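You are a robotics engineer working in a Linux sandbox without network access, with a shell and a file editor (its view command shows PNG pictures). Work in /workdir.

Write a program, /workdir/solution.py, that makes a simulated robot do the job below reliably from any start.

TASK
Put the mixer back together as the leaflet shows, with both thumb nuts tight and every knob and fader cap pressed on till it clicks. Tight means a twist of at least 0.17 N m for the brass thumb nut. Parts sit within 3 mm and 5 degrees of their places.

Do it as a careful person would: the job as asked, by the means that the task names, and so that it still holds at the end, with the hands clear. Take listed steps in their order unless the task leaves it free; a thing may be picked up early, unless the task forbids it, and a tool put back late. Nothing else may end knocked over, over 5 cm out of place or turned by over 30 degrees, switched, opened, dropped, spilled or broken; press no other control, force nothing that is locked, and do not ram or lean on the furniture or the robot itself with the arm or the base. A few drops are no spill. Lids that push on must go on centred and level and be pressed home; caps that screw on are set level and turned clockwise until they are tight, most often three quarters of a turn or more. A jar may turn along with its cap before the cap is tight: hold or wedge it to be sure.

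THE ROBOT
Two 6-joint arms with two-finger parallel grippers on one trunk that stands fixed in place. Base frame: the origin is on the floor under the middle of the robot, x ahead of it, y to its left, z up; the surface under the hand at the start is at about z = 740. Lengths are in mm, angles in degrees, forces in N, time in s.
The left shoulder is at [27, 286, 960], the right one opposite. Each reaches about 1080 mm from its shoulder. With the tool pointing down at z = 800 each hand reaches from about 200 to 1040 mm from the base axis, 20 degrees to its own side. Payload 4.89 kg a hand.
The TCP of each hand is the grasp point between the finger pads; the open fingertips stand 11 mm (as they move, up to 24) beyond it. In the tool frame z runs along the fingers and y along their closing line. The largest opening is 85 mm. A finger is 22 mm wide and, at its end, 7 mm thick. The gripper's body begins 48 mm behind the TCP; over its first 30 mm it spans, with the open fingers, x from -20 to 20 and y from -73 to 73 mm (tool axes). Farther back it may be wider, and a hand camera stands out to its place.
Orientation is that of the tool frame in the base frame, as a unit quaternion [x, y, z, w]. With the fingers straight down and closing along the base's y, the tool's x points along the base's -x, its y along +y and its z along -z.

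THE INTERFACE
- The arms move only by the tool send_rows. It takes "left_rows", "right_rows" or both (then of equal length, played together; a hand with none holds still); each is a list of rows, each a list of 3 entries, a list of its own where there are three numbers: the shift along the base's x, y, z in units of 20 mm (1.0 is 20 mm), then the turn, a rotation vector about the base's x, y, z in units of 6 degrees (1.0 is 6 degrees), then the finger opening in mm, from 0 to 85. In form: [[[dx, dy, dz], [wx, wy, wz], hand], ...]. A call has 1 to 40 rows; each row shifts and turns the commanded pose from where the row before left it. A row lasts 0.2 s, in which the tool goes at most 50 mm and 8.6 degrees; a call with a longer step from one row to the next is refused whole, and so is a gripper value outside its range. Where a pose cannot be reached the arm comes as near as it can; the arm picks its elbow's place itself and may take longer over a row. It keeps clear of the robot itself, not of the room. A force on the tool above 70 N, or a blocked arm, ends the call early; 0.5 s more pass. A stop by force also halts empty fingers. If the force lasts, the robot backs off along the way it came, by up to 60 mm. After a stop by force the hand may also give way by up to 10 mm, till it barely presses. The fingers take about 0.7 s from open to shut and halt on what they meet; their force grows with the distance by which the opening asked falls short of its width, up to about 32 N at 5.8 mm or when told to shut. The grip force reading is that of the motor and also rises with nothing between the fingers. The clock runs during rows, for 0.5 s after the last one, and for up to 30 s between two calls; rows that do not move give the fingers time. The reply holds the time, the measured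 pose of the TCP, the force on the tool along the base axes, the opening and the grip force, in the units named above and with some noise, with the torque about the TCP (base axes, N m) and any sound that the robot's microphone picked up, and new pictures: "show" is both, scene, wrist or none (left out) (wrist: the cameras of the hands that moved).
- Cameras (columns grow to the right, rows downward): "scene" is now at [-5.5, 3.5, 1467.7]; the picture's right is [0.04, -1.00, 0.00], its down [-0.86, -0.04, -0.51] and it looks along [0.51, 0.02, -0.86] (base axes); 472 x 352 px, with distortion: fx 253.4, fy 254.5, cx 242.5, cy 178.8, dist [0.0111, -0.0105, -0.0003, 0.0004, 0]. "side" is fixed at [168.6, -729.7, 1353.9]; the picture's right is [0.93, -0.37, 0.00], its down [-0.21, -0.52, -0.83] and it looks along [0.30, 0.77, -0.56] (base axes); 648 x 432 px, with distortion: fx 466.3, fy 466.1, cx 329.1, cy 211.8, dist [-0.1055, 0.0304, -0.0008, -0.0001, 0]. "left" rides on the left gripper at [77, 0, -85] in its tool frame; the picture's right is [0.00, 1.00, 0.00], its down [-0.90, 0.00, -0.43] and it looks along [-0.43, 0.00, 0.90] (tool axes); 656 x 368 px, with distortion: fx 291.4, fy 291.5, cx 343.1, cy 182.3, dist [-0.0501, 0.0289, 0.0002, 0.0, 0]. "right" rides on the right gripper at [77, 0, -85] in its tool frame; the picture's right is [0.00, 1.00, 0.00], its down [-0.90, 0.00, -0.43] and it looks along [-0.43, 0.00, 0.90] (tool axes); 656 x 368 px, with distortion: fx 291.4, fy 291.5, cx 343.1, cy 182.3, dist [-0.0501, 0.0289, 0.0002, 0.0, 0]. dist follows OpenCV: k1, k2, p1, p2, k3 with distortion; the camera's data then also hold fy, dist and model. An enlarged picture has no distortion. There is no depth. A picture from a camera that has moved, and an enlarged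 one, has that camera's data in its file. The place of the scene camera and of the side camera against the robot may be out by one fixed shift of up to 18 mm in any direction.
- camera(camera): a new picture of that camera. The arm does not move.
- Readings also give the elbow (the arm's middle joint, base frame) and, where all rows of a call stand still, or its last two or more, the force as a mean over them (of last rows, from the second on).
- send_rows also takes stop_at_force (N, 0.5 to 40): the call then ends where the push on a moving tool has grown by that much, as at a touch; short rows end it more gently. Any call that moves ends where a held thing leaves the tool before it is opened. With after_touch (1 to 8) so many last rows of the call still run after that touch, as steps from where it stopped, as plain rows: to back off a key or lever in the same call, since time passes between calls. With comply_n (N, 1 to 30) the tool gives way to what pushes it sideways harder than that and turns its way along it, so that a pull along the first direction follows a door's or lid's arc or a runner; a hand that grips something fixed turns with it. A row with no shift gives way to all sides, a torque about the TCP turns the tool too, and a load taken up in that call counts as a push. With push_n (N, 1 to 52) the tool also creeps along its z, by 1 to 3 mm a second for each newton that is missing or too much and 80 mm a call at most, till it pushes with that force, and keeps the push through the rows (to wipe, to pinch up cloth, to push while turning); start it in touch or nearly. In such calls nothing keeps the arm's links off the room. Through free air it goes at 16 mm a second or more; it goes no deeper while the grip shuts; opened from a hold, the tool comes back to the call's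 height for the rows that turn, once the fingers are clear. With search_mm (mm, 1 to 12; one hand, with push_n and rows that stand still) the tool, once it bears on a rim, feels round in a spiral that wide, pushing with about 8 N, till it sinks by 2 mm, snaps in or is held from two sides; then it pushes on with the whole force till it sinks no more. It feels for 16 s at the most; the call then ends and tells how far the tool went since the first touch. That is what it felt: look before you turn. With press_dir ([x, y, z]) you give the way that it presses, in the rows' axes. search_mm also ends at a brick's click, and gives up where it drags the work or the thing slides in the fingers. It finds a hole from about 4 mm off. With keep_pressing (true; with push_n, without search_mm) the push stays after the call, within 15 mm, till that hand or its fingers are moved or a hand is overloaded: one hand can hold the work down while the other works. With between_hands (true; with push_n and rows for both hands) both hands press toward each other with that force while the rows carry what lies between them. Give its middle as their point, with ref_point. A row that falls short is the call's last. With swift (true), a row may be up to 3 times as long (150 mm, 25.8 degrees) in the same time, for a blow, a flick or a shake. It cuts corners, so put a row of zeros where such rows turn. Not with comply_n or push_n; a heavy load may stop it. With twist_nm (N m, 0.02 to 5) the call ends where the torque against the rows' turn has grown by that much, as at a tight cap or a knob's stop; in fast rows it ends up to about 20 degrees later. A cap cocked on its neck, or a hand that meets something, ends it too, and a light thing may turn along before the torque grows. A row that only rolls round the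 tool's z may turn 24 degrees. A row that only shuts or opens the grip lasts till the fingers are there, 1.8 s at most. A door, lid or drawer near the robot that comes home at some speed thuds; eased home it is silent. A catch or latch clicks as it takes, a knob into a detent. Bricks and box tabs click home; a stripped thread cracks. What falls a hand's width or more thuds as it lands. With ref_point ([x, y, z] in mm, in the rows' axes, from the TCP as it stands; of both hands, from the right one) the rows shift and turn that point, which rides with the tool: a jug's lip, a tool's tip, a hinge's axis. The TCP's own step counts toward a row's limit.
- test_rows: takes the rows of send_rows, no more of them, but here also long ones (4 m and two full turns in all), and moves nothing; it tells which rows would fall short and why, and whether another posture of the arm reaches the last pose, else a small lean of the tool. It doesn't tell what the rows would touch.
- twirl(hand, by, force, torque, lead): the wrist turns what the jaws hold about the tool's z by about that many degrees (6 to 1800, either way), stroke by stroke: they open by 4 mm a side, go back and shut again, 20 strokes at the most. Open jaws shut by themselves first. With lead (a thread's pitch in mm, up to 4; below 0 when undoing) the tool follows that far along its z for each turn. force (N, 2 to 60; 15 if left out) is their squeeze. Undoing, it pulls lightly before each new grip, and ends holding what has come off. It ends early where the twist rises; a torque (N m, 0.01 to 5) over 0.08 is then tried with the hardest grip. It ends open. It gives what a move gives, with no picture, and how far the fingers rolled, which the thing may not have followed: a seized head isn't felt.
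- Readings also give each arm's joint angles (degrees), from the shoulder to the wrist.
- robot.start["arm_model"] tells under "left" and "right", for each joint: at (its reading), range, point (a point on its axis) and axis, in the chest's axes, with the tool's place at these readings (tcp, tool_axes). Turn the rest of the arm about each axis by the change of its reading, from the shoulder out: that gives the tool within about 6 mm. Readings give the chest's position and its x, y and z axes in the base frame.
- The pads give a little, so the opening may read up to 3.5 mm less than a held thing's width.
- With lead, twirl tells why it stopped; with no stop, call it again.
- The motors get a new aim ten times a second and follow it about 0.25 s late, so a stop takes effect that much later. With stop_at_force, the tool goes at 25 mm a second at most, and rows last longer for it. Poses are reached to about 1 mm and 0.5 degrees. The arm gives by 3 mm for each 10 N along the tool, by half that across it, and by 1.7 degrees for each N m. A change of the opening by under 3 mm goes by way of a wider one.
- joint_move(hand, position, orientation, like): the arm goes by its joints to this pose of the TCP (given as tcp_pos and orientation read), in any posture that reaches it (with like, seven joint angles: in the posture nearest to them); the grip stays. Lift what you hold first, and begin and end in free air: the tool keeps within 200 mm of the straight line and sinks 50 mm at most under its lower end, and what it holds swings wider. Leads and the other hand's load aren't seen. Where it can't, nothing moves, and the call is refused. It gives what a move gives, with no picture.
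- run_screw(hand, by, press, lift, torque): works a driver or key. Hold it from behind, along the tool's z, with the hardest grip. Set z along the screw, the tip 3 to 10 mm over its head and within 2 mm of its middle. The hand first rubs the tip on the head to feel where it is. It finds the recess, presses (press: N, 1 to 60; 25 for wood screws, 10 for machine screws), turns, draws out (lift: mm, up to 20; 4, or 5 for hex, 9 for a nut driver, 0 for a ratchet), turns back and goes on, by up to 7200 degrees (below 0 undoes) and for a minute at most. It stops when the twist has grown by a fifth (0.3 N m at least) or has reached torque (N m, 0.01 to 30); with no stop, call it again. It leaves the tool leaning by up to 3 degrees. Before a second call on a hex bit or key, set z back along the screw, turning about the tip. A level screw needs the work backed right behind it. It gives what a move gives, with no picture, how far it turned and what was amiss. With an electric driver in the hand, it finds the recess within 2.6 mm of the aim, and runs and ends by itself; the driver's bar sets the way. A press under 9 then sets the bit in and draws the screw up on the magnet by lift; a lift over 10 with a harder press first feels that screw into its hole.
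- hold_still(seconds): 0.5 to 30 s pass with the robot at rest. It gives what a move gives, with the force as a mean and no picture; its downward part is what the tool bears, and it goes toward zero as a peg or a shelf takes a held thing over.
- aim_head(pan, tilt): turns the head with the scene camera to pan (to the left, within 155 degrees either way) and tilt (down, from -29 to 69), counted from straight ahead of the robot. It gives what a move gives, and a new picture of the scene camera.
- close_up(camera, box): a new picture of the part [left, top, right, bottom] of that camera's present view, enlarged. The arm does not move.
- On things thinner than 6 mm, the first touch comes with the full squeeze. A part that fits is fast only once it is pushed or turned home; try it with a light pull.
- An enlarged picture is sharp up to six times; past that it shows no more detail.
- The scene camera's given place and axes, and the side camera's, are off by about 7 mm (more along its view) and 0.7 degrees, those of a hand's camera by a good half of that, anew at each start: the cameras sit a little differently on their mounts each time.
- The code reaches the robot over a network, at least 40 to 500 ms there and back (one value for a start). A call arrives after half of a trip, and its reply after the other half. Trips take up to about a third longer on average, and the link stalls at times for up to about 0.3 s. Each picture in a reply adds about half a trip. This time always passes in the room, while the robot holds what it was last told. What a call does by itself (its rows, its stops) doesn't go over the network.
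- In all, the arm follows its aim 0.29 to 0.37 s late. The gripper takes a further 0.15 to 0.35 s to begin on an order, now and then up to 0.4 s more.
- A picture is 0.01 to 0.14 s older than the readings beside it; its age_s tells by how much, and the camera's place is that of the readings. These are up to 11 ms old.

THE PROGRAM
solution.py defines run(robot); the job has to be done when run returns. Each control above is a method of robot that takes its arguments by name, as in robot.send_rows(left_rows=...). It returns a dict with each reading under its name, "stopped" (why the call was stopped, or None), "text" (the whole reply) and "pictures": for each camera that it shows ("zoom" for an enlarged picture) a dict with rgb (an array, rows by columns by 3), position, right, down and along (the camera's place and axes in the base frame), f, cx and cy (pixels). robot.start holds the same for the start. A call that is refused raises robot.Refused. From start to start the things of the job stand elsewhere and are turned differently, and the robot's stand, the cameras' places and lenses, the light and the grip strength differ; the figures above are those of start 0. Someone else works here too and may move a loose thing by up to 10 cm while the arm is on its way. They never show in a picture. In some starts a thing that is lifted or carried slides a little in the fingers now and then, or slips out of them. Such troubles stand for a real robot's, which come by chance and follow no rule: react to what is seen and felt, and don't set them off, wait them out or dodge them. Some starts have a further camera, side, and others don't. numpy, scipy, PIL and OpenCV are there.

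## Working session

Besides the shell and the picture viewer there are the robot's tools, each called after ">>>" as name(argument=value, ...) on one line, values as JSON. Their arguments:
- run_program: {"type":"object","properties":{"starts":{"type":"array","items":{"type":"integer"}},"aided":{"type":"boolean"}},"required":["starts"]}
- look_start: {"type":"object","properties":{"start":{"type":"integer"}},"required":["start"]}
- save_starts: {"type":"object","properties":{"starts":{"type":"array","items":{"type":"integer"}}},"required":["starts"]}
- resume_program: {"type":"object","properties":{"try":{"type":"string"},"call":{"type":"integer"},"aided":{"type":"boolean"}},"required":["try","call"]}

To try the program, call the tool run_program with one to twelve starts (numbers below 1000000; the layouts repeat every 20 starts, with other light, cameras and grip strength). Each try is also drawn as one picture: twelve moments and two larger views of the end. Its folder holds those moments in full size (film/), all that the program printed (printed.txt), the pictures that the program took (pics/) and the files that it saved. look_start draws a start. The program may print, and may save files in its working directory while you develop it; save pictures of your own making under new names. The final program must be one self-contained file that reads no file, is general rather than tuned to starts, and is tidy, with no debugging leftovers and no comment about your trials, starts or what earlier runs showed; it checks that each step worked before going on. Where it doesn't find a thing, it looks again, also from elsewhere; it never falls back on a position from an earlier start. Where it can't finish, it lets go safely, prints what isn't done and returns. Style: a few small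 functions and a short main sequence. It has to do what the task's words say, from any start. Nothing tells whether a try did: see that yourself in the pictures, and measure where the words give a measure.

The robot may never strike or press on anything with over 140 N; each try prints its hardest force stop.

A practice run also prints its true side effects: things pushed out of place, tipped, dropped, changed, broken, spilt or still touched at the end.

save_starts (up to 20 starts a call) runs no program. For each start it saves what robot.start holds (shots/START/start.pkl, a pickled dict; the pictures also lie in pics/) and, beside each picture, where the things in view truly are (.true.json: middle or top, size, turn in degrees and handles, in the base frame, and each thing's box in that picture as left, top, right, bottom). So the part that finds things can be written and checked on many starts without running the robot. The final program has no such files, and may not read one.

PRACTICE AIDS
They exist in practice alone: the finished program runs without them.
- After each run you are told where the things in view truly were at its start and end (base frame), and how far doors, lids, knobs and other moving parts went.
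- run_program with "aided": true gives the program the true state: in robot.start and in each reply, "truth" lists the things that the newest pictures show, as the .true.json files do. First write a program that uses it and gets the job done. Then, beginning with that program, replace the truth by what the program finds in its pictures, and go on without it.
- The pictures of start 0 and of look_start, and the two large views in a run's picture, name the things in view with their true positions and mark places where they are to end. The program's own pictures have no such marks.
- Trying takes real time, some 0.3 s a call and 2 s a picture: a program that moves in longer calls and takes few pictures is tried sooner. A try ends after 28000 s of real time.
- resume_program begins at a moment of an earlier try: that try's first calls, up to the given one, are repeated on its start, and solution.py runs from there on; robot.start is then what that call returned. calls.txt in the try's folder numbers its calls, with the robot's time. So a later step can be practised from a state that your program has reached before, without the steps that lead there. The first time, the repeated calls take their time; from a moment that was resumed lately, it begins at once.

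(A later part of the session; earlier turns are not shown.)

```bash
cd /workdir; wc -l dev/main.py; sed -n 1,420p dev/main.py
```

```text
1194 dev/main.py
"""Puts the mixer back together: faceplate, two thumb nuts, twelve knobs, four fader caps.

Poses are 4x4 matrices in the base frame (mm, degrees). The mixer's frame lies on top of
the fitted faceplate, with y from the faders to the knobs. A small part's frame is at the
middle of its foot, with y along a knob's pointer or a cap's long side.
"""
from collections import namedtuple
from contextlib import suppress
from itertools import combinations_with_replacement, product
from operator import itemgetter

import cv2
import numpy as np
from numpy.linalg import inv, norm
from scipy.optimize import least_squares
from scipy.spatial.transform import Rotation
from scipy.special import expit

# The mixer and its parts, in the mixer's frame.
COLUMNS = (-57.0, -19.0, 19.0, 57.0)
ROWS = {"red": 76.5, "blue": 43.5, "green": 10.5}
FADERS = (("white", -65.0), ("orange", -72.7), ("orange", -59.2), ("white", -68.8))
Seat = namedtuple("Seat", "colour x y")
SEATS = ([Seat("brass", 0.0, -110.5), Seat("brass", 0.0, 110.5)]
         + [Seat(colour, x, y) for colour, y in ROWS.items() for x in COLUMNS]
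         + [Seat(colour, x, y) for x, (colour, y) in zip(COLUMNS, FADERS)])
HOLES = np.array([(x, y, 0.0) for _, x, y in SEATS[:14]])
PADS = np.array([(-72.4 + 38.13 * i, -82.9 + 46.55 * j, 0.0) for j in range(5) for i in range(4)])
CASE, BOARD_DEPTH, CASE_HEIGHT = (192, 260), 14.8, 47.0
BRIDGE, BRIDGE_SIZE = (0.0, -23.5, 11.0), (66.0, 16.0, 21.0)
Kind = namedtuple("Kind", "name width length height stripe area")
NUT = Kind("thumb nut", 25.0, 25.0, 14.0, 0.0, (330, 900))
KNOB = Kind("knob", 17.0, 17.0, 18.0, 5.9, (170, 650))
CAP = Kind("fader cap", 13.0, 24.0, 16.4, 11.0, (200, 850))
KINDS = {"brass": NUT, "red": KNOB, "blue": KNOB, "green": KNOB, "orange": CAP, "white": CAP}
HUES = {"brass": (46, 19, 0.36), "orange": (23, 12, 0.36),  # hue, its spread, least saturation
        "red": (-2, 13, 0.24), "green": (130, 40, 0.22), "blue": (218, 25, 0.24)}
STRICT, LOOSE = 0.17, -0.12  # margins of saturation
POINTER_OFFSET = 3.9
PERCH = 8.0  # how high a part sits loose on its shaft
TIGHT, THREAD = 0.25, 2170.0

# The bench and the robot.
BENCH = 740.0
TRAVEL = 107.0
PAD = 15.0
WRIST = (0.0, 0.0, -242.0)
FINGERTIP = 23.5
REACH = (275.0, 905.0)
STRETCHES = ((-170, 20), (-170, -290), (20, -290), (200, -290), (200, 20), (20, 250))
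STAY_SHUT = [[[0, 0, 0], [0, 0, 0], 0]]


class Stuck(Exception):
    """A step that did not work."""


def check(condition, trouble):
    if not condition:
        raise Stuck(trouble)


# ---------------------------------------------------------------- geometry

def pose(xyz=(0, 0, 0), yaw=0.0, pitch=0.0, roll=0.0):
    T = np.eye(4)
    T[:3, :3] = Rotation.from_euler("ZYX", [yaw, pitch, roll], degrees=True).as_matrix()
    T[:3, 3] = xyz
    return T


DOWN = pose(pitch=180)
CAMERA = pose((77, 0, -85), pitch=-25.55) @ pose(yaw=90)


def angles(T):
    return Rotation.from_matrix(T[:3, :3]).as_euler("ZYX", degrees=True)


def put(T, points):
    points = np.asarray(points, float)
    return points @ T[:3, :points.shape[-1]].T + T[:3, 3]


def wrap(angle, period=360.0):
    return (angle + period / 2) % period - period / 2


def apart(A, B):
    """How far two poses differ, a degree counting about as much as a millimetre."""
    return norm((A - B)[:3] * (40, 40, 40, 1))


def raised(T, dz):
    return pose((0, 0, dz)) @ T


def tool(xyz, yaw=0.0, lean=0.0):
    """Fingers down at xyz, or leaning away from the camera's side."""
    return pose(xyz, yaw, -lean) @ DOWN


def pinch(xyz, yaw=0.0, lean=0.0):
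    """The tool's pose with the ends of its pads round xyz."""
    return tool(xyz, yaw, lean) @ pose((0, 0, -PAD))


def corners(T, sx, sy, height=0.0):
    return put(T, list(product((-sx / 2, sx / 2), (-sy / 2, sy / 2), (0, height))))


def circle(radius):
    turns = np.radians(np.arange(0, 360, 10))
    return radius * np.c_[np.cos(turns), np.sin(turns)]


def oblong(sx, sy, y=0.0):
    return corners(pose((0, y, 0)), sx, sy)[::2, :2]


def walls(sx, sy, heights):
    """Points along the sides of a box."""
    grid = product(*(np.linspace(-s / 2, s / 2, int(s / 5) + 1) for s in (sx, sy)), heights)
    return np.array([(x, y, z) for x, y, z in grid if abs(x) == sx / 2 or abs(y) == sy / 2])


def level(outline, z):
    return np.c_[outline, np.full(len(outline), z)]


# A part's layers (outline, from, to), the marks on its foot and top, and the pitch and roll that it can rest at.
Shape = namedtuple("Shape", "layers foot top rests")
RESTS = ((0, 0), (180, 0), (90, 0))
SHAPES = {NUT: Shape([(circle(7), 0, 4), (circle(12), 5.2, 14)], circle(3), circle(3), (*RESTS, (45, 0))),
          KNOB: Shape([(circle(8.4), 0, 3.2), (circle(7.7), 3.2, 17.6)], circle(4.2), oblong(1.2, 5.9, 3.9), RESTS),
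          CAP: Shape([(oblong(12.6, 23.2), 0, 15.7)], oblong(2, 7.5), oblong(11, 1.2), (*RESTS, (0, 90)))}


def hull(kind, T):
    """Points that span a part at T."""
    return put(T, np.vstack([level(outline, z) for outline, *ends in SHAPES[kind].layers for z in ends]))


def resting(kind, T):
    """The pose of a part turned as T, with its middle over the origin and its lowest point at z = 0."""
    T = pose(-put(T, (0, 0, kind.height / 2))) @ T
    return raised(T, -hull(kind, T)[:, 2].min())


# ---------------------------------------------------------------- pictures

class View:
    """A picture with its camera; fix corrects the camera's given pose."""

    def __init__(self, picture, fix=np.eye(4)):
        self.rgb, self.f = picture["rgb"], picture["f"]
        self.centre = np.array([picture["cx"], picture["cy"]])
        self.size = np.array(self.rgb.shape[1::-1])
        self.dist = picture.get("dist", (0, 0))
        self.given = pose(picture["position"])
        axes = np.array([picture[axis] for axis in ("right", "down", "along")]).T
        self.given[:3, :3] = Rotation.from_matrix(axes).as_matrix()
        self.T = self.given @ fix

    def pixel(self, points, camera=None):
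        q = put(inv(self.T if camera is None else camera), points)
        xy = q[..., :2] / np.maximum(q[..., 2:], 1e-3)
        r2 = np.minimum((xy ** 2).sum(-1, keepdims=True), 2.0)
        return xy * (1 + self.dist[0] * r2 + self.dist[1] * r2 ** 2) * self.f + self.centre

    def nearer(self, point, height):
        """Where the line of sight to the point passes that much higher."""
        return point + (self.T[:3, 3] - point) * height / (self.T[2, 3] - point[2])

    def flat(self, T, sx, sy, step, layer=None):
        """The plane z = 0 of T as seen from above: its colours (or a layer), where it is seen, and coordinates."""
        axes = [np.arange(-round(s / 2 / step), round(s / 2 / step) + 1) * step for s in (sx, sy)]
        grid = np.stack(np.meshgrid(*axes), -1)
        uv = self.pixel(put(T, grid)).astype(np.float32)
        source = (self.rgb if layer is None else layer).astype(np.float32)
        image = cv2.remap(source, uv, None, cv2.INTER_CUBIC, borderMode=cv2.BORDER_REPLICATE)
        seen = ((uv > 0) & (uv < self.size - 1)).all(-1)
        return np.maximum(image, 0), seen, grid

    def balanced(self):
        """The picture scaled so that its plain surfaces are grey, of brightness 1."""
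        image = blur(self.rgb.astype(np.float32), 0.8)
        plain = (np.ptp(image, axis=-1) < 0.35 * image.max(-1)) & (image.max(-1) > 35)
        return image / (np.median(image[plain], axis=0) if plain.any() else 128)

    def mask(self, colour, margin=0.0):
        """Where the picture has that colour, by that margin."""
        image = self.balanced()
        hue, saturation, value = cv2.split(cv2.cvtColor(image, cv2.COLOR_RGB2HSV))
        if colour == "white":
            blue = image[..., 2]
            around = morph(morph(blue, cv2.MORPH_CLOSE, 9), cv2.MORPH_OPEN, 55)
            return (saturation < 0.17) & (blue > (1.3 + margin) * around)
        middle, spread, least = HUES[colour]
        glint = (value > 1.7) & (colour == "brass") & (margin > 0)
        tinted = (abs(wrap(hue - middle)) < spread) & (saturation > least + margin)
        return glint | tinted & (value > 0.12 + min(margin, 0))


def blur(image, sigma):
    return cv2.GaussianBlur(image, (0, 0), sigma)


def morph(image, operation, width, height=None):
    kernel = cv2.getStructuringElement(cv2.MORPH_RECT, (int(width) | 1, int(height or width) | 1))
    return cv2.morphologyEx(image.astype(np.float32), operation, kernel)


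def blobs(mask, grid, gap):
    """Middle, area, sides and turn of each patch of a mask, bridging gaps of that size."""
    step = grid[0, 1, 0] - grid[0, 0, 0]
    mask = morph(morph(mask, cv2.MORPH_CLOSE, gap / step), cv2.MORPH_OPEN, gap / step)
    for contour in cv2.findContours(mask.astype(np.uint8), cv2.RETR_EXTERNAL, cv2.CHAIN_APPROX_SIMPLE)[0]:
        outline = (cv2.convexHull(contour) * step + grid[0, 0]).astype(np.float32)
        moments, (_, sides, turn) = cv2.moments(outline), cv2.minAreaRect(outline)
        if moments["m00"] > 0:
            middle = np.array([moments["m10"], moments["m01"], 0]) / moments["m00"]
            yield middle, moments["m00"], sorted(sides), turn + 90 * (sides[0] > sides[1])


def board_score(image, step):
    """High on the board's yellow pads, low on its blue ones."""
    yellow = np.log(image[..., 0] + 15) - np.log(image[..., 2] + 15)
    return blur(yellow, 1.5 / step) - blur(yellow, 3 / step)


def plate_score(image, step):
    """High in the middle of the faceplate's holes."""
    n = int(7 / step)
    r = np.hypot(*np.mgrid[-n:n + 1, -n:n + 1]) * step - 4.6
    ring = r * np.exp(-0.5 * (r / 0.8) ** 2)
    ring = np.where(ring > 0, ring / ring[ring > 0].sum(), -ring / ring[ring < 0].sum())
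    red, green, _ = cv2.split(cv2.blur(image, (3 * n, 3 * n)))
    return cv2.filter2D(np.log(image[..., :2].mean(-1) + 10), -1, ring.astype(np.float32)) * (red > 0.8 * green)


Pattern = namedtuple("Pattern", "score marks against least")
BOARD = Pattern(board_score, PADS, PADS + (0, 15.5, 0), 0.04)
PLATE = Pattern(plate_score, HOLES, HOLES[2:] + (19, 16.5, 0), 0.1)


def align(view, pattern, T, spread, turns):
    """The pose, within spread of T and at one of the turns, at which the pattern shows best."""
    image, seen, grid = view.flat(T, 2 * spread + 280, 2 * spread + 280, 1.0)
    score = blur(np.clip(pattern.score(image, 1.0) * seen / pattern.least, -2, 2), 1.0)
    best, n = (-np.inf, T), 2 * spread + 1
    for turn in turns:
        total = 0
        for points, sign in ((pattern.marks, 1), (pattern.against, -0.5)):
            for x, y, _ in np.round(put(pose(yaw=turn), points) + 140).astype(int):
                total = total + sign * score[y:y + n, x:x + n]
        if total.max() > best[0]:
            y, x = np.unravel_index(total.argmax(), total.shape)
            best = total.max(), T @ pose((x - spread, y - spread, 0), turn)
    return best[1]


def marks(view, pattern, T):
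    """Pairs of a mark and its pixel, for the marks that show near their places."""
    step, n, found = 0.3, 12, []
    image, seen, grid = view.flat(T, 170, 250, step)
    score = pattern.score(image, step) * morph(seen, cv2.MORPH_ERODE, 10 / step)
    for mark in pattern.marks:
        x, y = np.round((mark[:2] - grid[0, 0]) / step).astype(int) - n
        patch = score[y:y + 2 * n + 1, x:x + 2 * n + 1]
        i, j = np.unravel_index(patch.argmax(), patch.shape)
        if 0 < min(i, j) and max(i, j) < 2 * n and patch[i, j] > pattern.least:
            triples = patch[i, j - 1:j + 2], patch[i - 1:i + 2, j]
            fine = [(a - c) / min(2 * (a - 2 * b + c), -1e-9) for a, b, c in triples]
            found.append(np.r_[mark, view.pixel(put(T, grid[y + i, x + j] + step * np.array(fine)))])
    return np.reshape(found, (-1, 5))


def fit(sights, T, tilt=False, camera=False):
    """The pose, and the camera's correction, that explain the marks; None if too few agree."""
    def unpack(x):
        return T @ pose(x[:3], *x[3:6]), pose(x[6:9], *x[9:])

    def errors(x):
        P, fix = unpack(x)
        misses = [view.pixel(put(P, m[:, :3]), view.given @ fix if camera else None) - m[:, 3:] for view, m in sights]
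        return np.r_[np.concatenate(misses).ravel(), x * stiffness]

    stiffness = np.r_[[0.005] * 4, [0.02 if tilt else 100] * 2, [0.05] * 3, [0.3] * 3]
    result = least_squares(errors, np.zeros(12), loss="soft_l1", f_scale=0.5)
    result = least_squares(errors, result.x, loss="cauchy", f_scale=0.5)
    agreeing = (norm(result.fun[:-12].reshape(-1, 2), axis=1) < 2).sum()
    return unpack(result.x) if agreeing >= 7 * len(sights) else (None, None)


def locate(view, pattern, T, spread, turns):
    """The pattern's pose in one picture, or None; the later rounds start from the right plane."""
    T = align(view, pattern, T, spread, turns)
    for _ in range(3):
        if T is not None:
            T = fit([(view, marks(view, pattern, T))], T, tilt=True)[0]
    return T


def stripe_model(kind, points, x=0.0, y=0.0, turn=0.0):
    """How much of each point the stripe of a part at that pose covers, and which points to judge it by."""
    u, v, _ = np.moveaxis(put(inv(pose((x, y, 0), turn)), points), -1, 0)
    along, across = (v - POINTER_OFFSET, u) if kind is KNOB else (u, v)
    cover = expit((kind.stripe / 2 - abs(along)) / 0.15) * expit((0.6 - abs(across)) / 0.15)
    return cover, (abs(across) < 1.7) & (abs(along) < kind.stripe / 2 + (1.1 if kind is KNOB else 0.6)) & (v < 5.9)


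def find_stripe(view, colour, T, spread, turns):
    """The pose of a knob or cap near T, from the stripe on its top."""
    kind, step, size = KINDS[colour], 0.2, 2 * spread + 20
    top = T @ pose((0, 0, kind.height))
    image, seen, grid = view.flat(top, size, size, step)
    light = np.log(blur(image, 1) + 6)
    shade = light.min(-1) - 0.7 * light[..., ("red", "green", "blue").index(colour)] if kind is KNOB else -light.max(-1)
    thin = morph(shade, cv2.MORPH_TOPHAT, 3 / step) * seen
    own = view.flat(top, size, size, step, view.mask(colour, LOOSE))[0] if kind is KNOB else seen
    likely = cv2.blur(morph(own, cv2.MORPH_CLOSE, 2.5 / step), (45, 45)) ** 3 * (norm(grid, axis=-1) < spread)
    local, best = np.stack(np.meshgrid(*[np.arange(-40, 41) * step] * 2), -1), (0.0, None)
    for turn in turns:
        cover, near = stripe_model(kind, local, turn=turn)
        kernel = near * (cover - cover[near].mean())
        score = cv2.filter2D(np.minimum(thin, 0.6), -1, (kernel / (kernel * cover).sum()).astype(np.float32)) * likely
        if score.max() > best[0]:
            best = score.max(), (*grid.reshape(-1, 2)[score.argmax()], turn)
    if best[0] < (0.24 if colour == "white" else 0.1):
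        return None
    near = stripe_model(kind, grid, *best[1])[1]
    errors = lambda x: x[3] * stripe_model(kind, grid[near], *x[:3])[0] + x[4] - thin[near]
    result = least_squares(errors, (*best[1], best[0], 0), x_scale=(1, 1, 20, 1, 1))
    if np.std(result.fun) > 0.78 * np.std(thin[near]):
        return None
    return T @ pose((*result.x[:2], 0), result.x[2])


def find_patches(view, colour, T, size, step, margin=0.0):
    """Poses on the plane of T where a patch has the colour and size of such a part."""
    kind = KINDS[colour]
    plane = T @ pose((0, 0, 15 if colour == "white" else 9.5))
    mask, seen, grid = view.flat(plane, size, size, step, view.mask(colour, margin))
    inside = morph(seen, cv2.MORPH_ERODE, kind.width / step)
    for middle, area, (short, long), _ in blobs(seen & (mask > 0.5), grid, 3.0):
        x, y = ((middle[:2] - grid[0, 0]) / step).astype(int)
        if kind.area[0] < area < kind.area[1] and short > 0.8 * kind.width and long < 45 and inside[y, x]:
            if kind is not NUT or area < 0.88 * short * long:
                yield T @ pose(middle)


def measure(view, colour, T, spread=5.0):
    """The exact pose of a part that should be near T, or None."""
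    if KINDS[colour] is not NUT:
        return find_stripe(view, colour, T, spread, range(-30, 31, 10))
    patches = (P for margin in (0.0, STRICT) for P in find_patches(view, colour, T, 70, 0.2, margin))
    return next((P for P in patches if norm((P - T)[:3, 3]) < spread), None)


def is_part(view, colour, T):
    """Whether the top has the part's colour and, on a nut, its hole."""
    kind = KINDS[colour]
    top = T @ pose((0, 0, kind.height))
    if kind is not NUT:
        return view.flat(top, 9, 0.7 * kind.length, 0.5, view.mask(colour))[0].mean() > 0.6
    image, _, grid = view.flat(top, 24, 24, 0.5)
    shade, radius = blur(image.mean(-1), 2), norm(grid, axis=-1)
    brass = view.flat(top, 24, 24, 0.5, view.mask(colour) | view.mask(colour, STRICT))[0]
    ring = abs(radius - 7) < 1
    return brass[ring].mean() > 0.85 and shade[radius < 4].min() < 0.75 * np.percentile(shade[ring], 20)


def find_parts(view, table):
    """The colours and poses of the parts that stand on the table in a picture."""
    for (colour, kind), margin in product(KINDS.items(), (STRICT, 0.0)):
        for T in find_patches(view, colour, table, 600, 0.75, margin):
            if kind is not NUT:
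                T = find_stripe(view, colour, T, kind.length / 5, range(0, 360, 12))
            if T is not None and is_part(view, colour, T):
                yield colour, T


def find_lumps(view, colour, plane, known):
    """Points on the plane behind small patches of that colour, leaving out the known balls."""
    for margin in (STRICT, 0.0):
        mask = view.mask(colour, margin).astype(np.uint8)
        for ball in known:
            radius = (ball[3] + 3) * view.f / norm(ball[:3] - view.T[:3, 3])
            cv2.circle(mask, view.pixel(ball[:3]).astype(int).tolist(), int(radius), 0, -1)
        mask, seen, grid = view.flat(plane, 600, 600, 0.75, mask)
        for middle, area, (short, long), _ in blobs(seen & (mask > 0.5), grid, 3.0):
            if short > 10 and area > 120 and long < 42:
                yield put(plane, middle)


def edges(image, faint):
    """The direction of the edges at each point, as a doubled angle, fading out where they are faint."""
    dy, dx = np.gradient(blur(image, 1.2), axis=(0, 1))
    doubled = np.atleast_3d((dx + 1j * dy) ** 2).sum(-1)
    doubled /= abs(doubled) + faint ** 2
    return np.dstack([doubled.real, doubled.imag]).astype(np.float32)


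def sketch(kind, T, eye, size, step):
    """A drawing of a part at T, as it shows from the eye on the plane z = 0."""
    layers, foot, top, _ = SHAPES[kind]
    height, faces = put(inv(T), eye)[2], []
    for outline, low, high in layers[::1 if height > 0 else -1]:
        faces += [np.r_[level(outline, low), level(outline, high)], level(outline, np.clip(height, low, high))]
    mark = level(top, layers[-1][2]) if height > 0 else level(foot, 0)
    image = np.zeros((round(size / step) + 1,) * 2, np.float32)
    for shade, face in (*enumerate(faces, 1), (30, mark)):
        points = put(T, face)
        points = eye[:2] + (points[:, :2] - eye[:2]) * eye[2] / (eye[2] - points[:, 2:])
        cv2.fillConvexPoly(image, cv2.convexHull(np.int32((points + size / 2) / step * 16)), shade, shift=4)
    return image


def match_part(views, kind, floor, taken, least):
```

```bash
cd /workdir; sed -n 420,820p dev/main.py
```

```text
def match_part(views, kind, floor, taken, least):
    """The resting pose near the floor's origin, off the taken points, at which a part's edges fit best, or None."""
    step, size, spread, plane = 0.4, 44, 12, raised(floor, 9)
    images = [view.flat(plane, size + 2 * spread, size + 2 * spread, step, blur(view.rgb, 1))[0] for view in views]
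    fields, best = [edges(np.log(image + 10), 0.02) for image in images], (None, least)
    places = put(floor, views[0].flat(plane, 2 * spread, 2 * spread, step)[2]).reshape(-1, 3)
    free = norm(places[:, None, :2] - taken[:, :2], axis=-1).min(1) > 10
    rests = [resting(kind, pose((0, 0, 0), 0, *rest)) for rest in SHAPES[kind].rests] + [pose((0, 0, PERCH))]
    for rest, yaw in product(rests, range(0, 360, 6)):
        T, score = pose(yaw=yaw) @ rest, 0
        for view, field in zip(views, fields):
            model = edges(sketch(kind, raised(T, -9), put(inv(plane), view.T[:3, 3]), size, step), 0.1)
            score += cv2.matchTemplate(field, model, cv2.TM_CCORR).ravel() * free / norm(model, axis=-1).sum()
        best = max(best, (pose(places[score.argmax()]) @ T, score.max() / len(views)), key=itemgetter(1))
    return best[0]


def find_cards(view, table):
    """Points where, going away from the robot, a long cream edge begins: the foot of a standing card."""
    image, seen, grid = view.flat(table, 600, 600, 2.0, view.balanced())
    red, blue = (blur(np.log(image[..., i] + 0.08), 0.8) for i in (0, 2))
    cream = morph(3 * red - 2 * blue, cv2.MORPH_DILATE, 3, 1)
    begins = (cream - np.roll(cream, 5, axis=1) > 0.17) & (np.roll(red - blue, -2, axis=1) > 0.04)
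    edge = morph(begins * morph(seen, cv2.MORPH_ERODE, 15, 1), cv2.MORPH_OPEN, 1, 19)
    return put(table, grid[::3, ::2][edge[::3, ::2] > 0])


# ---------------------------------------------------------------- the hands

class Hand:
    """One arm with its gripper and camera, and the mixer's pose as that arm measures it."""

    def __init__(self, robot, side):
        start = robot.start
        self.robot, self.side = robot, side
        self.shoulder = np.add(start["chest position"], start["arm_model"][side]["point"][0])
        self.lens = View(start["pictures"][side])
        self.fix, self.mixer, self.opening, self.held = np.eye(4), None, 85.0, None
        self.read(start)

    def read(self, reply):
        self.T = pose(reply[self.side + "_tcp_pos"])
        self.T[:3, :3] = Rotation.from_quat(reply[self.side + "_orientation"]).as_matrix()
        self.width = reply[self.side + "_gripper_width"]
        if self.width < 6 or self.opening > 0:
            self.held = None
        return reply

    @property
    def table(self):
        return self.mixer[2, 3] - CASE_HEIGHT

    def send(self, rows, **options):
        return self.read(self.robot.send_rows(**{self.side + "_rows": rows}, **options))

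    def move(self, *goals, step=45.0, **options):
        """Goes through the poses in straight lines; only a move that feels for a touch may be stopped."""
        states = [np.r_[T[:3, 3], angles(T @ DOWN)] for T in (self.T, *goals)]
        path = [states[0]]
        for a, b in zip(states, states[1:]):
            n = int(max(norm((b - a)[:3]) / step, abs(b - a)[3:].sum() / 8.4)) + 1
            path.extend(np.linspace(a, b, n + 1)[1:])
        path = np.array(path)
        turns = Rotation.from_euler("ZYX", path[:, 3:], degrees=True)
        turns = (turns[1:] * turns[:-1].inv()).as_rotvec(degrees=True) / 6
        rows = [[d.tolist(), w.tolist(), self.opening] for d, w in zip(np.diff(path[:, :3], axis=0) / 20, turns)]
        for i in range(0, len(rows), 40):
            empty = self.held is None
            reply = self.send(rows[i:i + 40], **options)
            check(empty or self.held is not None, "it has slipped out of the fingers")
            if reply["stopped"]:
                check(options, reply["stopped"])
                break
        return reply

    def grip(self, opening):
        self.opening = float(opening)
        return self.send([[[0, 0, 0], [0, 0, 0], self.opening]])

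    def let_go(self, opening, height=0.0):
        """Lowers what the hand holds till it stands, its frame at that height over the table, and opens."""
        if self.held is not None:
            drop = (self.T @ self.held)[2, 3] - self.table - height + 2
            self.move(raised(self.T, -drop), step=3, stop_at_force=4)
        self.grip(opening)

    def settle(self, goal):
        for _ in range(4):
            self.move(goal)
            if norm((self.T - goal)[:2, 3]) < 0.6:
                break

    def travel(self, goal, step=45.0):
        """Up, across and to over the goal, in front of the cards; nearer to the robot if the arm falls short."""
        for limit in (self.mixer[0, 3] + 110, min(self.mixer[0, 3] + 110, 650)):
            up, over = (raised(T, max(0, self.table + TRAVEL - T[2, 3])) for T in (self.T, goal))
            out, back = (pose((min(0, limit - T[0, 3]), 0, 0)) @ T for T in (up, over))
            near = norm((up - over)[:2, 3]) < 30 and norm((up - over)[:3, :3]) < 0.5
            self.move(up, *(() if near else (out, back)), over, step=step)
            if apart(self.T, over) < 12:
                break

    def park(self):
        aside = self.shoulder + (360, np.copysign(180, self.shoulder[1]), 160)
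        if norm(self.T[:3, 3] - aside) > 20:
            if self.mixer is not None:
                self.travel(tool((min(self.T[0, 3], self.mixer[0, 3]), self.T[1, 3], max(self.T[2, 3], 950))))
            self.move(tool(aside))

    def reaches(self, T):
        wrist = put(T, WRIST) - self.shoulder
        other = wrist + (0, 2 * self.shoulder[1], 0)
        yaw = np.degrees(np.arctan2(-T[0, 1], T[1, 1]))
        return (norm(wrist) < REACH[1] and min(norm(wrist[:2]), norm(other[:2]) - 100) > REACH[0]
                and abs(yaw) <= 120 and abs(yaw - np.degrees(np.arctan2(wrist[1], wrist[0]))) < 145)

    def viewpoint(self, target, distance, yaw=0.0, lean=0.0):
        """The reachable pose most like the one asked for, from which the camera sees the target."""
        options = product(range(-90, 91, 15), range(-35, 46, 5))
        for y, l in sorted(options, key=lambda o: abs(o[0] - yaw) + 3 * abs(o[1] - lean)):
            T = tool((0, 0, 0), y, l)
            T[:3, 3] = target - put(T @ CAMERA, np.array([0, -0.12, 1]) * distance)
            if self.reaches(T):
                return T
        return None

    def look(self, points):
        """An enlarged picture of what lies between the points."""
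        uv = self.lens.pixel(points, self.T @ CAMERA @ self.fix)
        box = np.r_[np.clip(uv.min(0), 0, self.lens.size - 20), np.clip(uv.max(0), 20, self.lens.size)]
        return View(self.robot.close_up(camera=self.side, box=box.astype(int).tolist())["pictures"]["zoom"], self.fix)

    def look_from(self, T, size, distance, yaw=0.0, lean=0.0):
        """A picture of the area of that size round T, or None if the arm cannot get it."""
        place = self.viewpoint(T[:3, 3], distance, yaw, lean)
        if place is None:
            return None
        self.opening = 85.0
        self.travel(place)
        self.grip(85)
        return self.look(corners(T, *size))

    def inspect(self, colour, T, spread=5.0):
        """The exact pose of a small part that should be near T, close under the hand."""
        found = measure(self.look(corners(T, 30 + 2 * spread, 30 + 2 * spread, 18)), colour, T, spread)
        check(found is not None, "it is not where it should be")
        return found


# ---------------------------------------------------------------- the mixer and its faceplate

def spot_mixer(robot):
    """The mixer's rough pose, give or take half a turn, from the head camera."""
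    plane = pose((700, 0, BENCH + CASE_HEIGHT - BOARD_DEPTH))
    for pan, tilt in ((None, None), (0, 50), (30, 50), (-30, 50), (0, 35)):
        reply = robot.camera(camera="scene") if pan is None else robot.aim_head(pan=pan, tilt=tilt)
        view = View(reply["pictures"]["scene"])
        green, seen, grid = view.flat(plane, 1100, 1400, 2.0, view.mask("green"))
        for middle, area, (short, long), turn in blobs(seen & (green > 0.5), grid, 18):
            if 130 < short < 200 and 190 < long < 280 and area > 0.8 * short * long:
                return plane @ pose(middle + (0, 0, BOARD_DEPTH), turn)
    raise Stuck("the mixer is not in sight")


def measure_mixer(hand, mixer):
    """Measures the mixer's pose, and how the hand's camera sits, on the pads of the open board."""
    hand.mixer, sights = mixer, []
    board = raised(mixer, -BOARD_DEPTH)
    for viewpoint in ((330, 0, 15), (260, 75, 5), (280, 0, -25), (260, -75, 5), (260, 30, 25), (260, -30, -10)):
        view = hand.look_from(board, (170, 220) if sights else (230, 290), *viewpoint)
        turns = (0,) if sights else np.r_[-9:10:1.5, 171:190:1.5]
        found = locate(view, BOARD, board, 16 if sights else 45, turns) if view else None
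        if found is not None:
            board = pose((*found[:2, 3], board[2, 3]), angles(found)[0])
            sights.append((view, marks(view, BOARD, found)))
        if len(sights) >= 4:
            fitted, fix = fit(sights, board, camera=True)
            if fitted is not None:
                hand.mixer, hand.fix = raised(fitted, BOARD_DEPTH), fix
                return
    raise Stuck("the mixer's board could not be measured")


def reaches_seats(hand):
    return all(hand.reaches(tool(put(hand.mixer, (x, y, TRAVEL - CASE_HEIGHT)))) for _, x, y in SEATS)


def pull_closer(hand):
    """Slides the mixer toward the robot by its near stud, as far as needed and allowed."""
    limit = hand.mixer[0, 3] - 43
    for _ in range(3):
        if reaches_seats(hand) or hand.mixer[0, 3] < limit + 8:
            break
        around = pinch(min(put(hand.mixer, HOLES[:2]), key=itemgetter(0)) + (0, 0, 10), 90)
        hand.opening = 20.0
        hand.travel(around)
        hand.move(around, stop_at_force=10)
        hand.grip(0)
        with suppress(Stuck):
            hand.move(pose((limit - hand.mixer[0, 3], 0, 0)) @ hand.T, step=4)
        hand.grip(20)
        measure_mixer(hand, pose(((hand.T - around)[0, 3], 0, 0)) @ hand.mixer)


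def spot_plate(hand, xy):
    """The likeliest pose of the faceplate near a place, flat or sloping, and how many of its holes show."""
    area = pose((*xy, hand.table + 3))
    view, best = hand.look_from(area, (360, 400), 420), (area, 0)
    for height, slope in [(0, 0), *product((30, 15, 45, 60), (-18, 18, 0))] if view else ():
        T = locate(view, PLATE, area @ pose((0, 0, height), roll=slope), 130, np.arange(0, 360, 2.0))
        for plate in () if T is None else (T, T @ pose((0, 2 * ROWS["blue"], 0), 180)):
            best = max(best, (plate, len(marks(view, PLATE, plate))), key=itemgetter(1))
        if best[1] == len(HOLES):
            break
    return best


def find_plate(hand):
    """Looks for the loose faceplate round the mixer, leaning against it and on it."""
    for offset in ((0, 230), (0, 60), (0, 330), (100, 200), (-120, 200), (-100, 0), (0, -200)):
        plate, holes = spot_plate(hand, hand.mixer[:2, 3] + offset)
        if 0 < holes < len(HOLES):
            plate, holes = spot_plate(hand, plate[:2, 3])
        if holes >= len(HOLES) - 1:
            return plate
    raise Stuck("the faceplate is not in sight")


def see_plate(hand, plate):
    """The exact pose of the faceplate, which should be near the one given."""
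    plate = locate(hand.look(corners(plate, 150, 235)), PLATE, plate, 16, range(-12, 13, 2))
    check(plate is not None, "the faceplate is not where it should be")
    return plate


def take_plate(hand):
    """Grips the faceplate by its meter bridge."""
    plate = find_plate(hand)
    turn = min((0, 180), key=lambda t: max(abs(wrap(angles(T)[0] + t)) for T in (plate, hand.mixer)))
    grasp = pinch(BRIDGE, turn)
    hand.opening = 40.0
    hand.travel(raised(plate @ grasp, 50))
    plate = see_plate(hand, plate)
    hand.move(raised(plate @ grasp, 25))
    hand.move(plate @ grasp, stop_at_force=10)
    hand.grip(0)
    check(12 < hand.width < 20, "the fingers missed the meter bridge")
    hand.held = inv(grasp)


def carry_plate(hand, goal):
    """Lifts the held faceplate, turns it clear of the cards and brings it over the goal."""
    start, height = hand.T @ hand.held, hand.mixer[2, 3] + 40
    turning = (hand.mixer[0, 3] - 60, hand.mixer[1, 3], height)
    route = (raised(start, max(45, height - start[2, 3])), pose(turning, angles(start)[0]),
             pose(turning, angles(goal)[0]), raised(goal, height - goal[2, 3]))
    hand.move(*(T @ inv(hand.held) for T in route), step=20)


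def lay_plate(hand):
    """Lowers the held faceplate over the shafts and studs and lets it go."""
    hand.held = inv(hand.T) @ see_plate(hand, hand.T @ hand.held)
    above, flat = (raised(hand.mixer, dz) @ inv(hand.held) for dz in (17, -1.5))
    hand.settle(above)
    for force in (5, 10):
        if hand.T[2, 3] > flat[2, 3] + 3.5:
            hand.move(flat, step=3, stop_at_force=force)
    check(hand.T[2, 3] < flat[2, 3] + 3.5, "the faceplate rests on the shafts")
    hand.grip(40)
    hand.travel(hand.T)
    check(norm((see_plate(hand, hand.mixer) - hand.mixer)[:3, 3]) < 3, "the faceplate lies askew")


def fit_plate(bench):
    """Puts the faceplate on; after a mishap it lays the plate back, measures anew and begins again."""
    hand, origin = bench.left, None
    for _ in range(6):
        try:
            take_plate(bench.use(hand))
            origin = hand.T @ hand.held if origin is None else origin
            carry_plate(hand, hand.mixer)
            return lay_plate(hand)
        except Stuck as trouble:
            print("The faceplate:", trouble)
        if hand.held is not None:
            carry_plate(hand, origin)
            hand.let_go(40)
            for other in (bench.right, hand):
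                measure_mixer(bench.use(other), other.mixer)
        hand.grip(40)
    raise Stuck("the faceplate does not go on")


# ---------------------------------------------------------------- the small parts

class Part:
    def __init__(self, colour, T):
        self.colour, self.kind, self.T = colour, KINDS[colour], T

    @property
    def ball(self):
        return np.r_[put(self.T, (0, 0, 0.55 * self.kind.height)), self.kind.length / 2]


def stands(T):
    return T[2, 2] > 0.9


class Bench:
    """What is known to lie round the mixer, and which hand is at work."""

    def __init__(self, robot):
        self.left, self.right = Hand(robot, "left"), Hand(robot, "right")
        self.parts, self.fitted, self.spots, self.misses, self.cards = [], {}, [], [], np.zeros((0, 3))

    @property
    def mixer(self):
        return self.right.mixer

    @property
    def known(self):
        return self.parts + [grasp.part for grasp in self.fitted.values()]

    def use(self, hand):
        (self.left if hand is self.right else self.right).park()
        return hand

    def watcher(self, point, distance):
        return self.use(self.right if self.right.viewpoint(point, distance) is not None else self.left)

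    def floor(self, hand, xy):
        """The place on the table, or on the faceplate, where a part at xy would rest."""
        return np.r_[xy[:2], hand.table + CASE_HEIGHT * self.on_mixer(np.r_[xy[:2], 0], 0)]

    def on_mixer(self, point, margin):
        return (abs(put(inv(self.mixer), point)[:2]) < np.array(CASE) / 2 + margin).all()

    def on_card(self, point):
        return ((abs(self.cards[:, 1] - point[1]) < 8) & (self.cards[:, 0] < point[0] + 4)).any()

    def scan(self, xy, yaw=0.0, lean=-15.0):
        """A picture of one stretch of the table, or None, and that stretch; it notes the cards in it."""
        hand = self.watcher(np.r_[xy, self.right.table], 400)
        table = pose((*xy, hand.table))
        view = hand.look_from(table @ pose(yaw=yaw), (240, 400), 400, yaw, lean)
        for foot in find_cards(view, table) if view else ():
            if foot[0] > self.mixer[0, 3] + 130 and not self.on_mixer(view.nearer(foot, CASE_HEIGHT), 12):
                self.cards = np.vstack([self.cards, foot])
        return view, table

    def survey(self):
        """Notes the parts that stand round the mixer, as many as it needs, and the spots among them."""
        seen = []
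        for offset in STRETCHES:
            view, table = self.scan(self.mixer[:2, 3] + offset)
            for colour, T in find_parts(view, table) if view else ():
                seen = [p for p in seen if norm((p.T - T)[:2, 3]) > 14] + [Part(colour, T)]
        for part in sorted(seen, key=lambda p: abs((p.T - self.mixer)[1, 3])):
            needed = len(self.loose(part.colour)) < sum(seat.colour == part.colour for seat in SEATS)
            if needed and not self.on_card(part.T[:3, 3]) and not self.on_mixer(part.T[:3, 3], 5):
                self.parts.append(part)
        self.spots = [(a.T + b.T)[:2, 3] / 2 for a, b in combinations_with_replacement(self.parts, 2)]

    def examine(self, colour, xy, least=0.45):
        """Looks at a spot from four sides; notes the part that lies there, whichever way up, and tells if one does."""
        hand = self.watcher(self.floor(self.right, xy), 240)
        floor = pose(self.floor(hand, xy))
        on_mixer = self.on_mixer(floor[:3, 3], 0)
        views = [hand.look_from(raised(floor, 8), (70, 70), 240, yaw, 15) for yaw in (-90, -30, 30, 90)]
        views = [view for view in views if view and self.on_mixer(view.nearer(floor[:3, 3], 40), 0) <= on_mixer]
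        bridge = put(self.mixer, [(x, BRIDGE[1]) for x in range(-28, 29, 4)])
        taken = np.vstack([bridge, *(part.ball[:3] for part in self.known)])
        T = match_part(views, KINDS[colour], floor, taken, least) if len(views) > 1 else None
        if T is not None:
            self.parts.append(Part(colour, T))
        return T is not None

    def search(self, colour, near):
        """Looks for a missing part, first near a place, then all over, then from other sides and less strictly."""
        places = [near, *(self.mixer[:2, 3] + offset for offset in ((20, 20), *STRETCHES))]
        for yaw, lean, least in ((0, -15, 0.45), (60, 5, 0.4), (-60, 5, 0.35)):
            tried = []
            for xy in places:
                view, table = self.scan(xy, yaw, lean)
                for point in find_lumps(view, colour, raised(table, 9), [p.ball for p in self.known]) if view else ():
                    higher = view.nearer(point, CASE_HEIGHT)
                    point = higher if self.on_mixer(higher, 0) else point
                    if all(norm(point - other) > 8 for other in tried) and not self.on_card(point):
                        tried.append(point)
                        if self.examine(colour, point, least):
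                            return

    def loose(self, colour):
        return [part for part in self.parts if part.colour == colour]

    def ready(self, part):
        """Whether the part stands upright on the table."""
        return stands(part.T) and not self.on_mixer(part.ball[:3], 0)

    def missed_at(self, xy):
        """How many grasps have failed near a place."""
```

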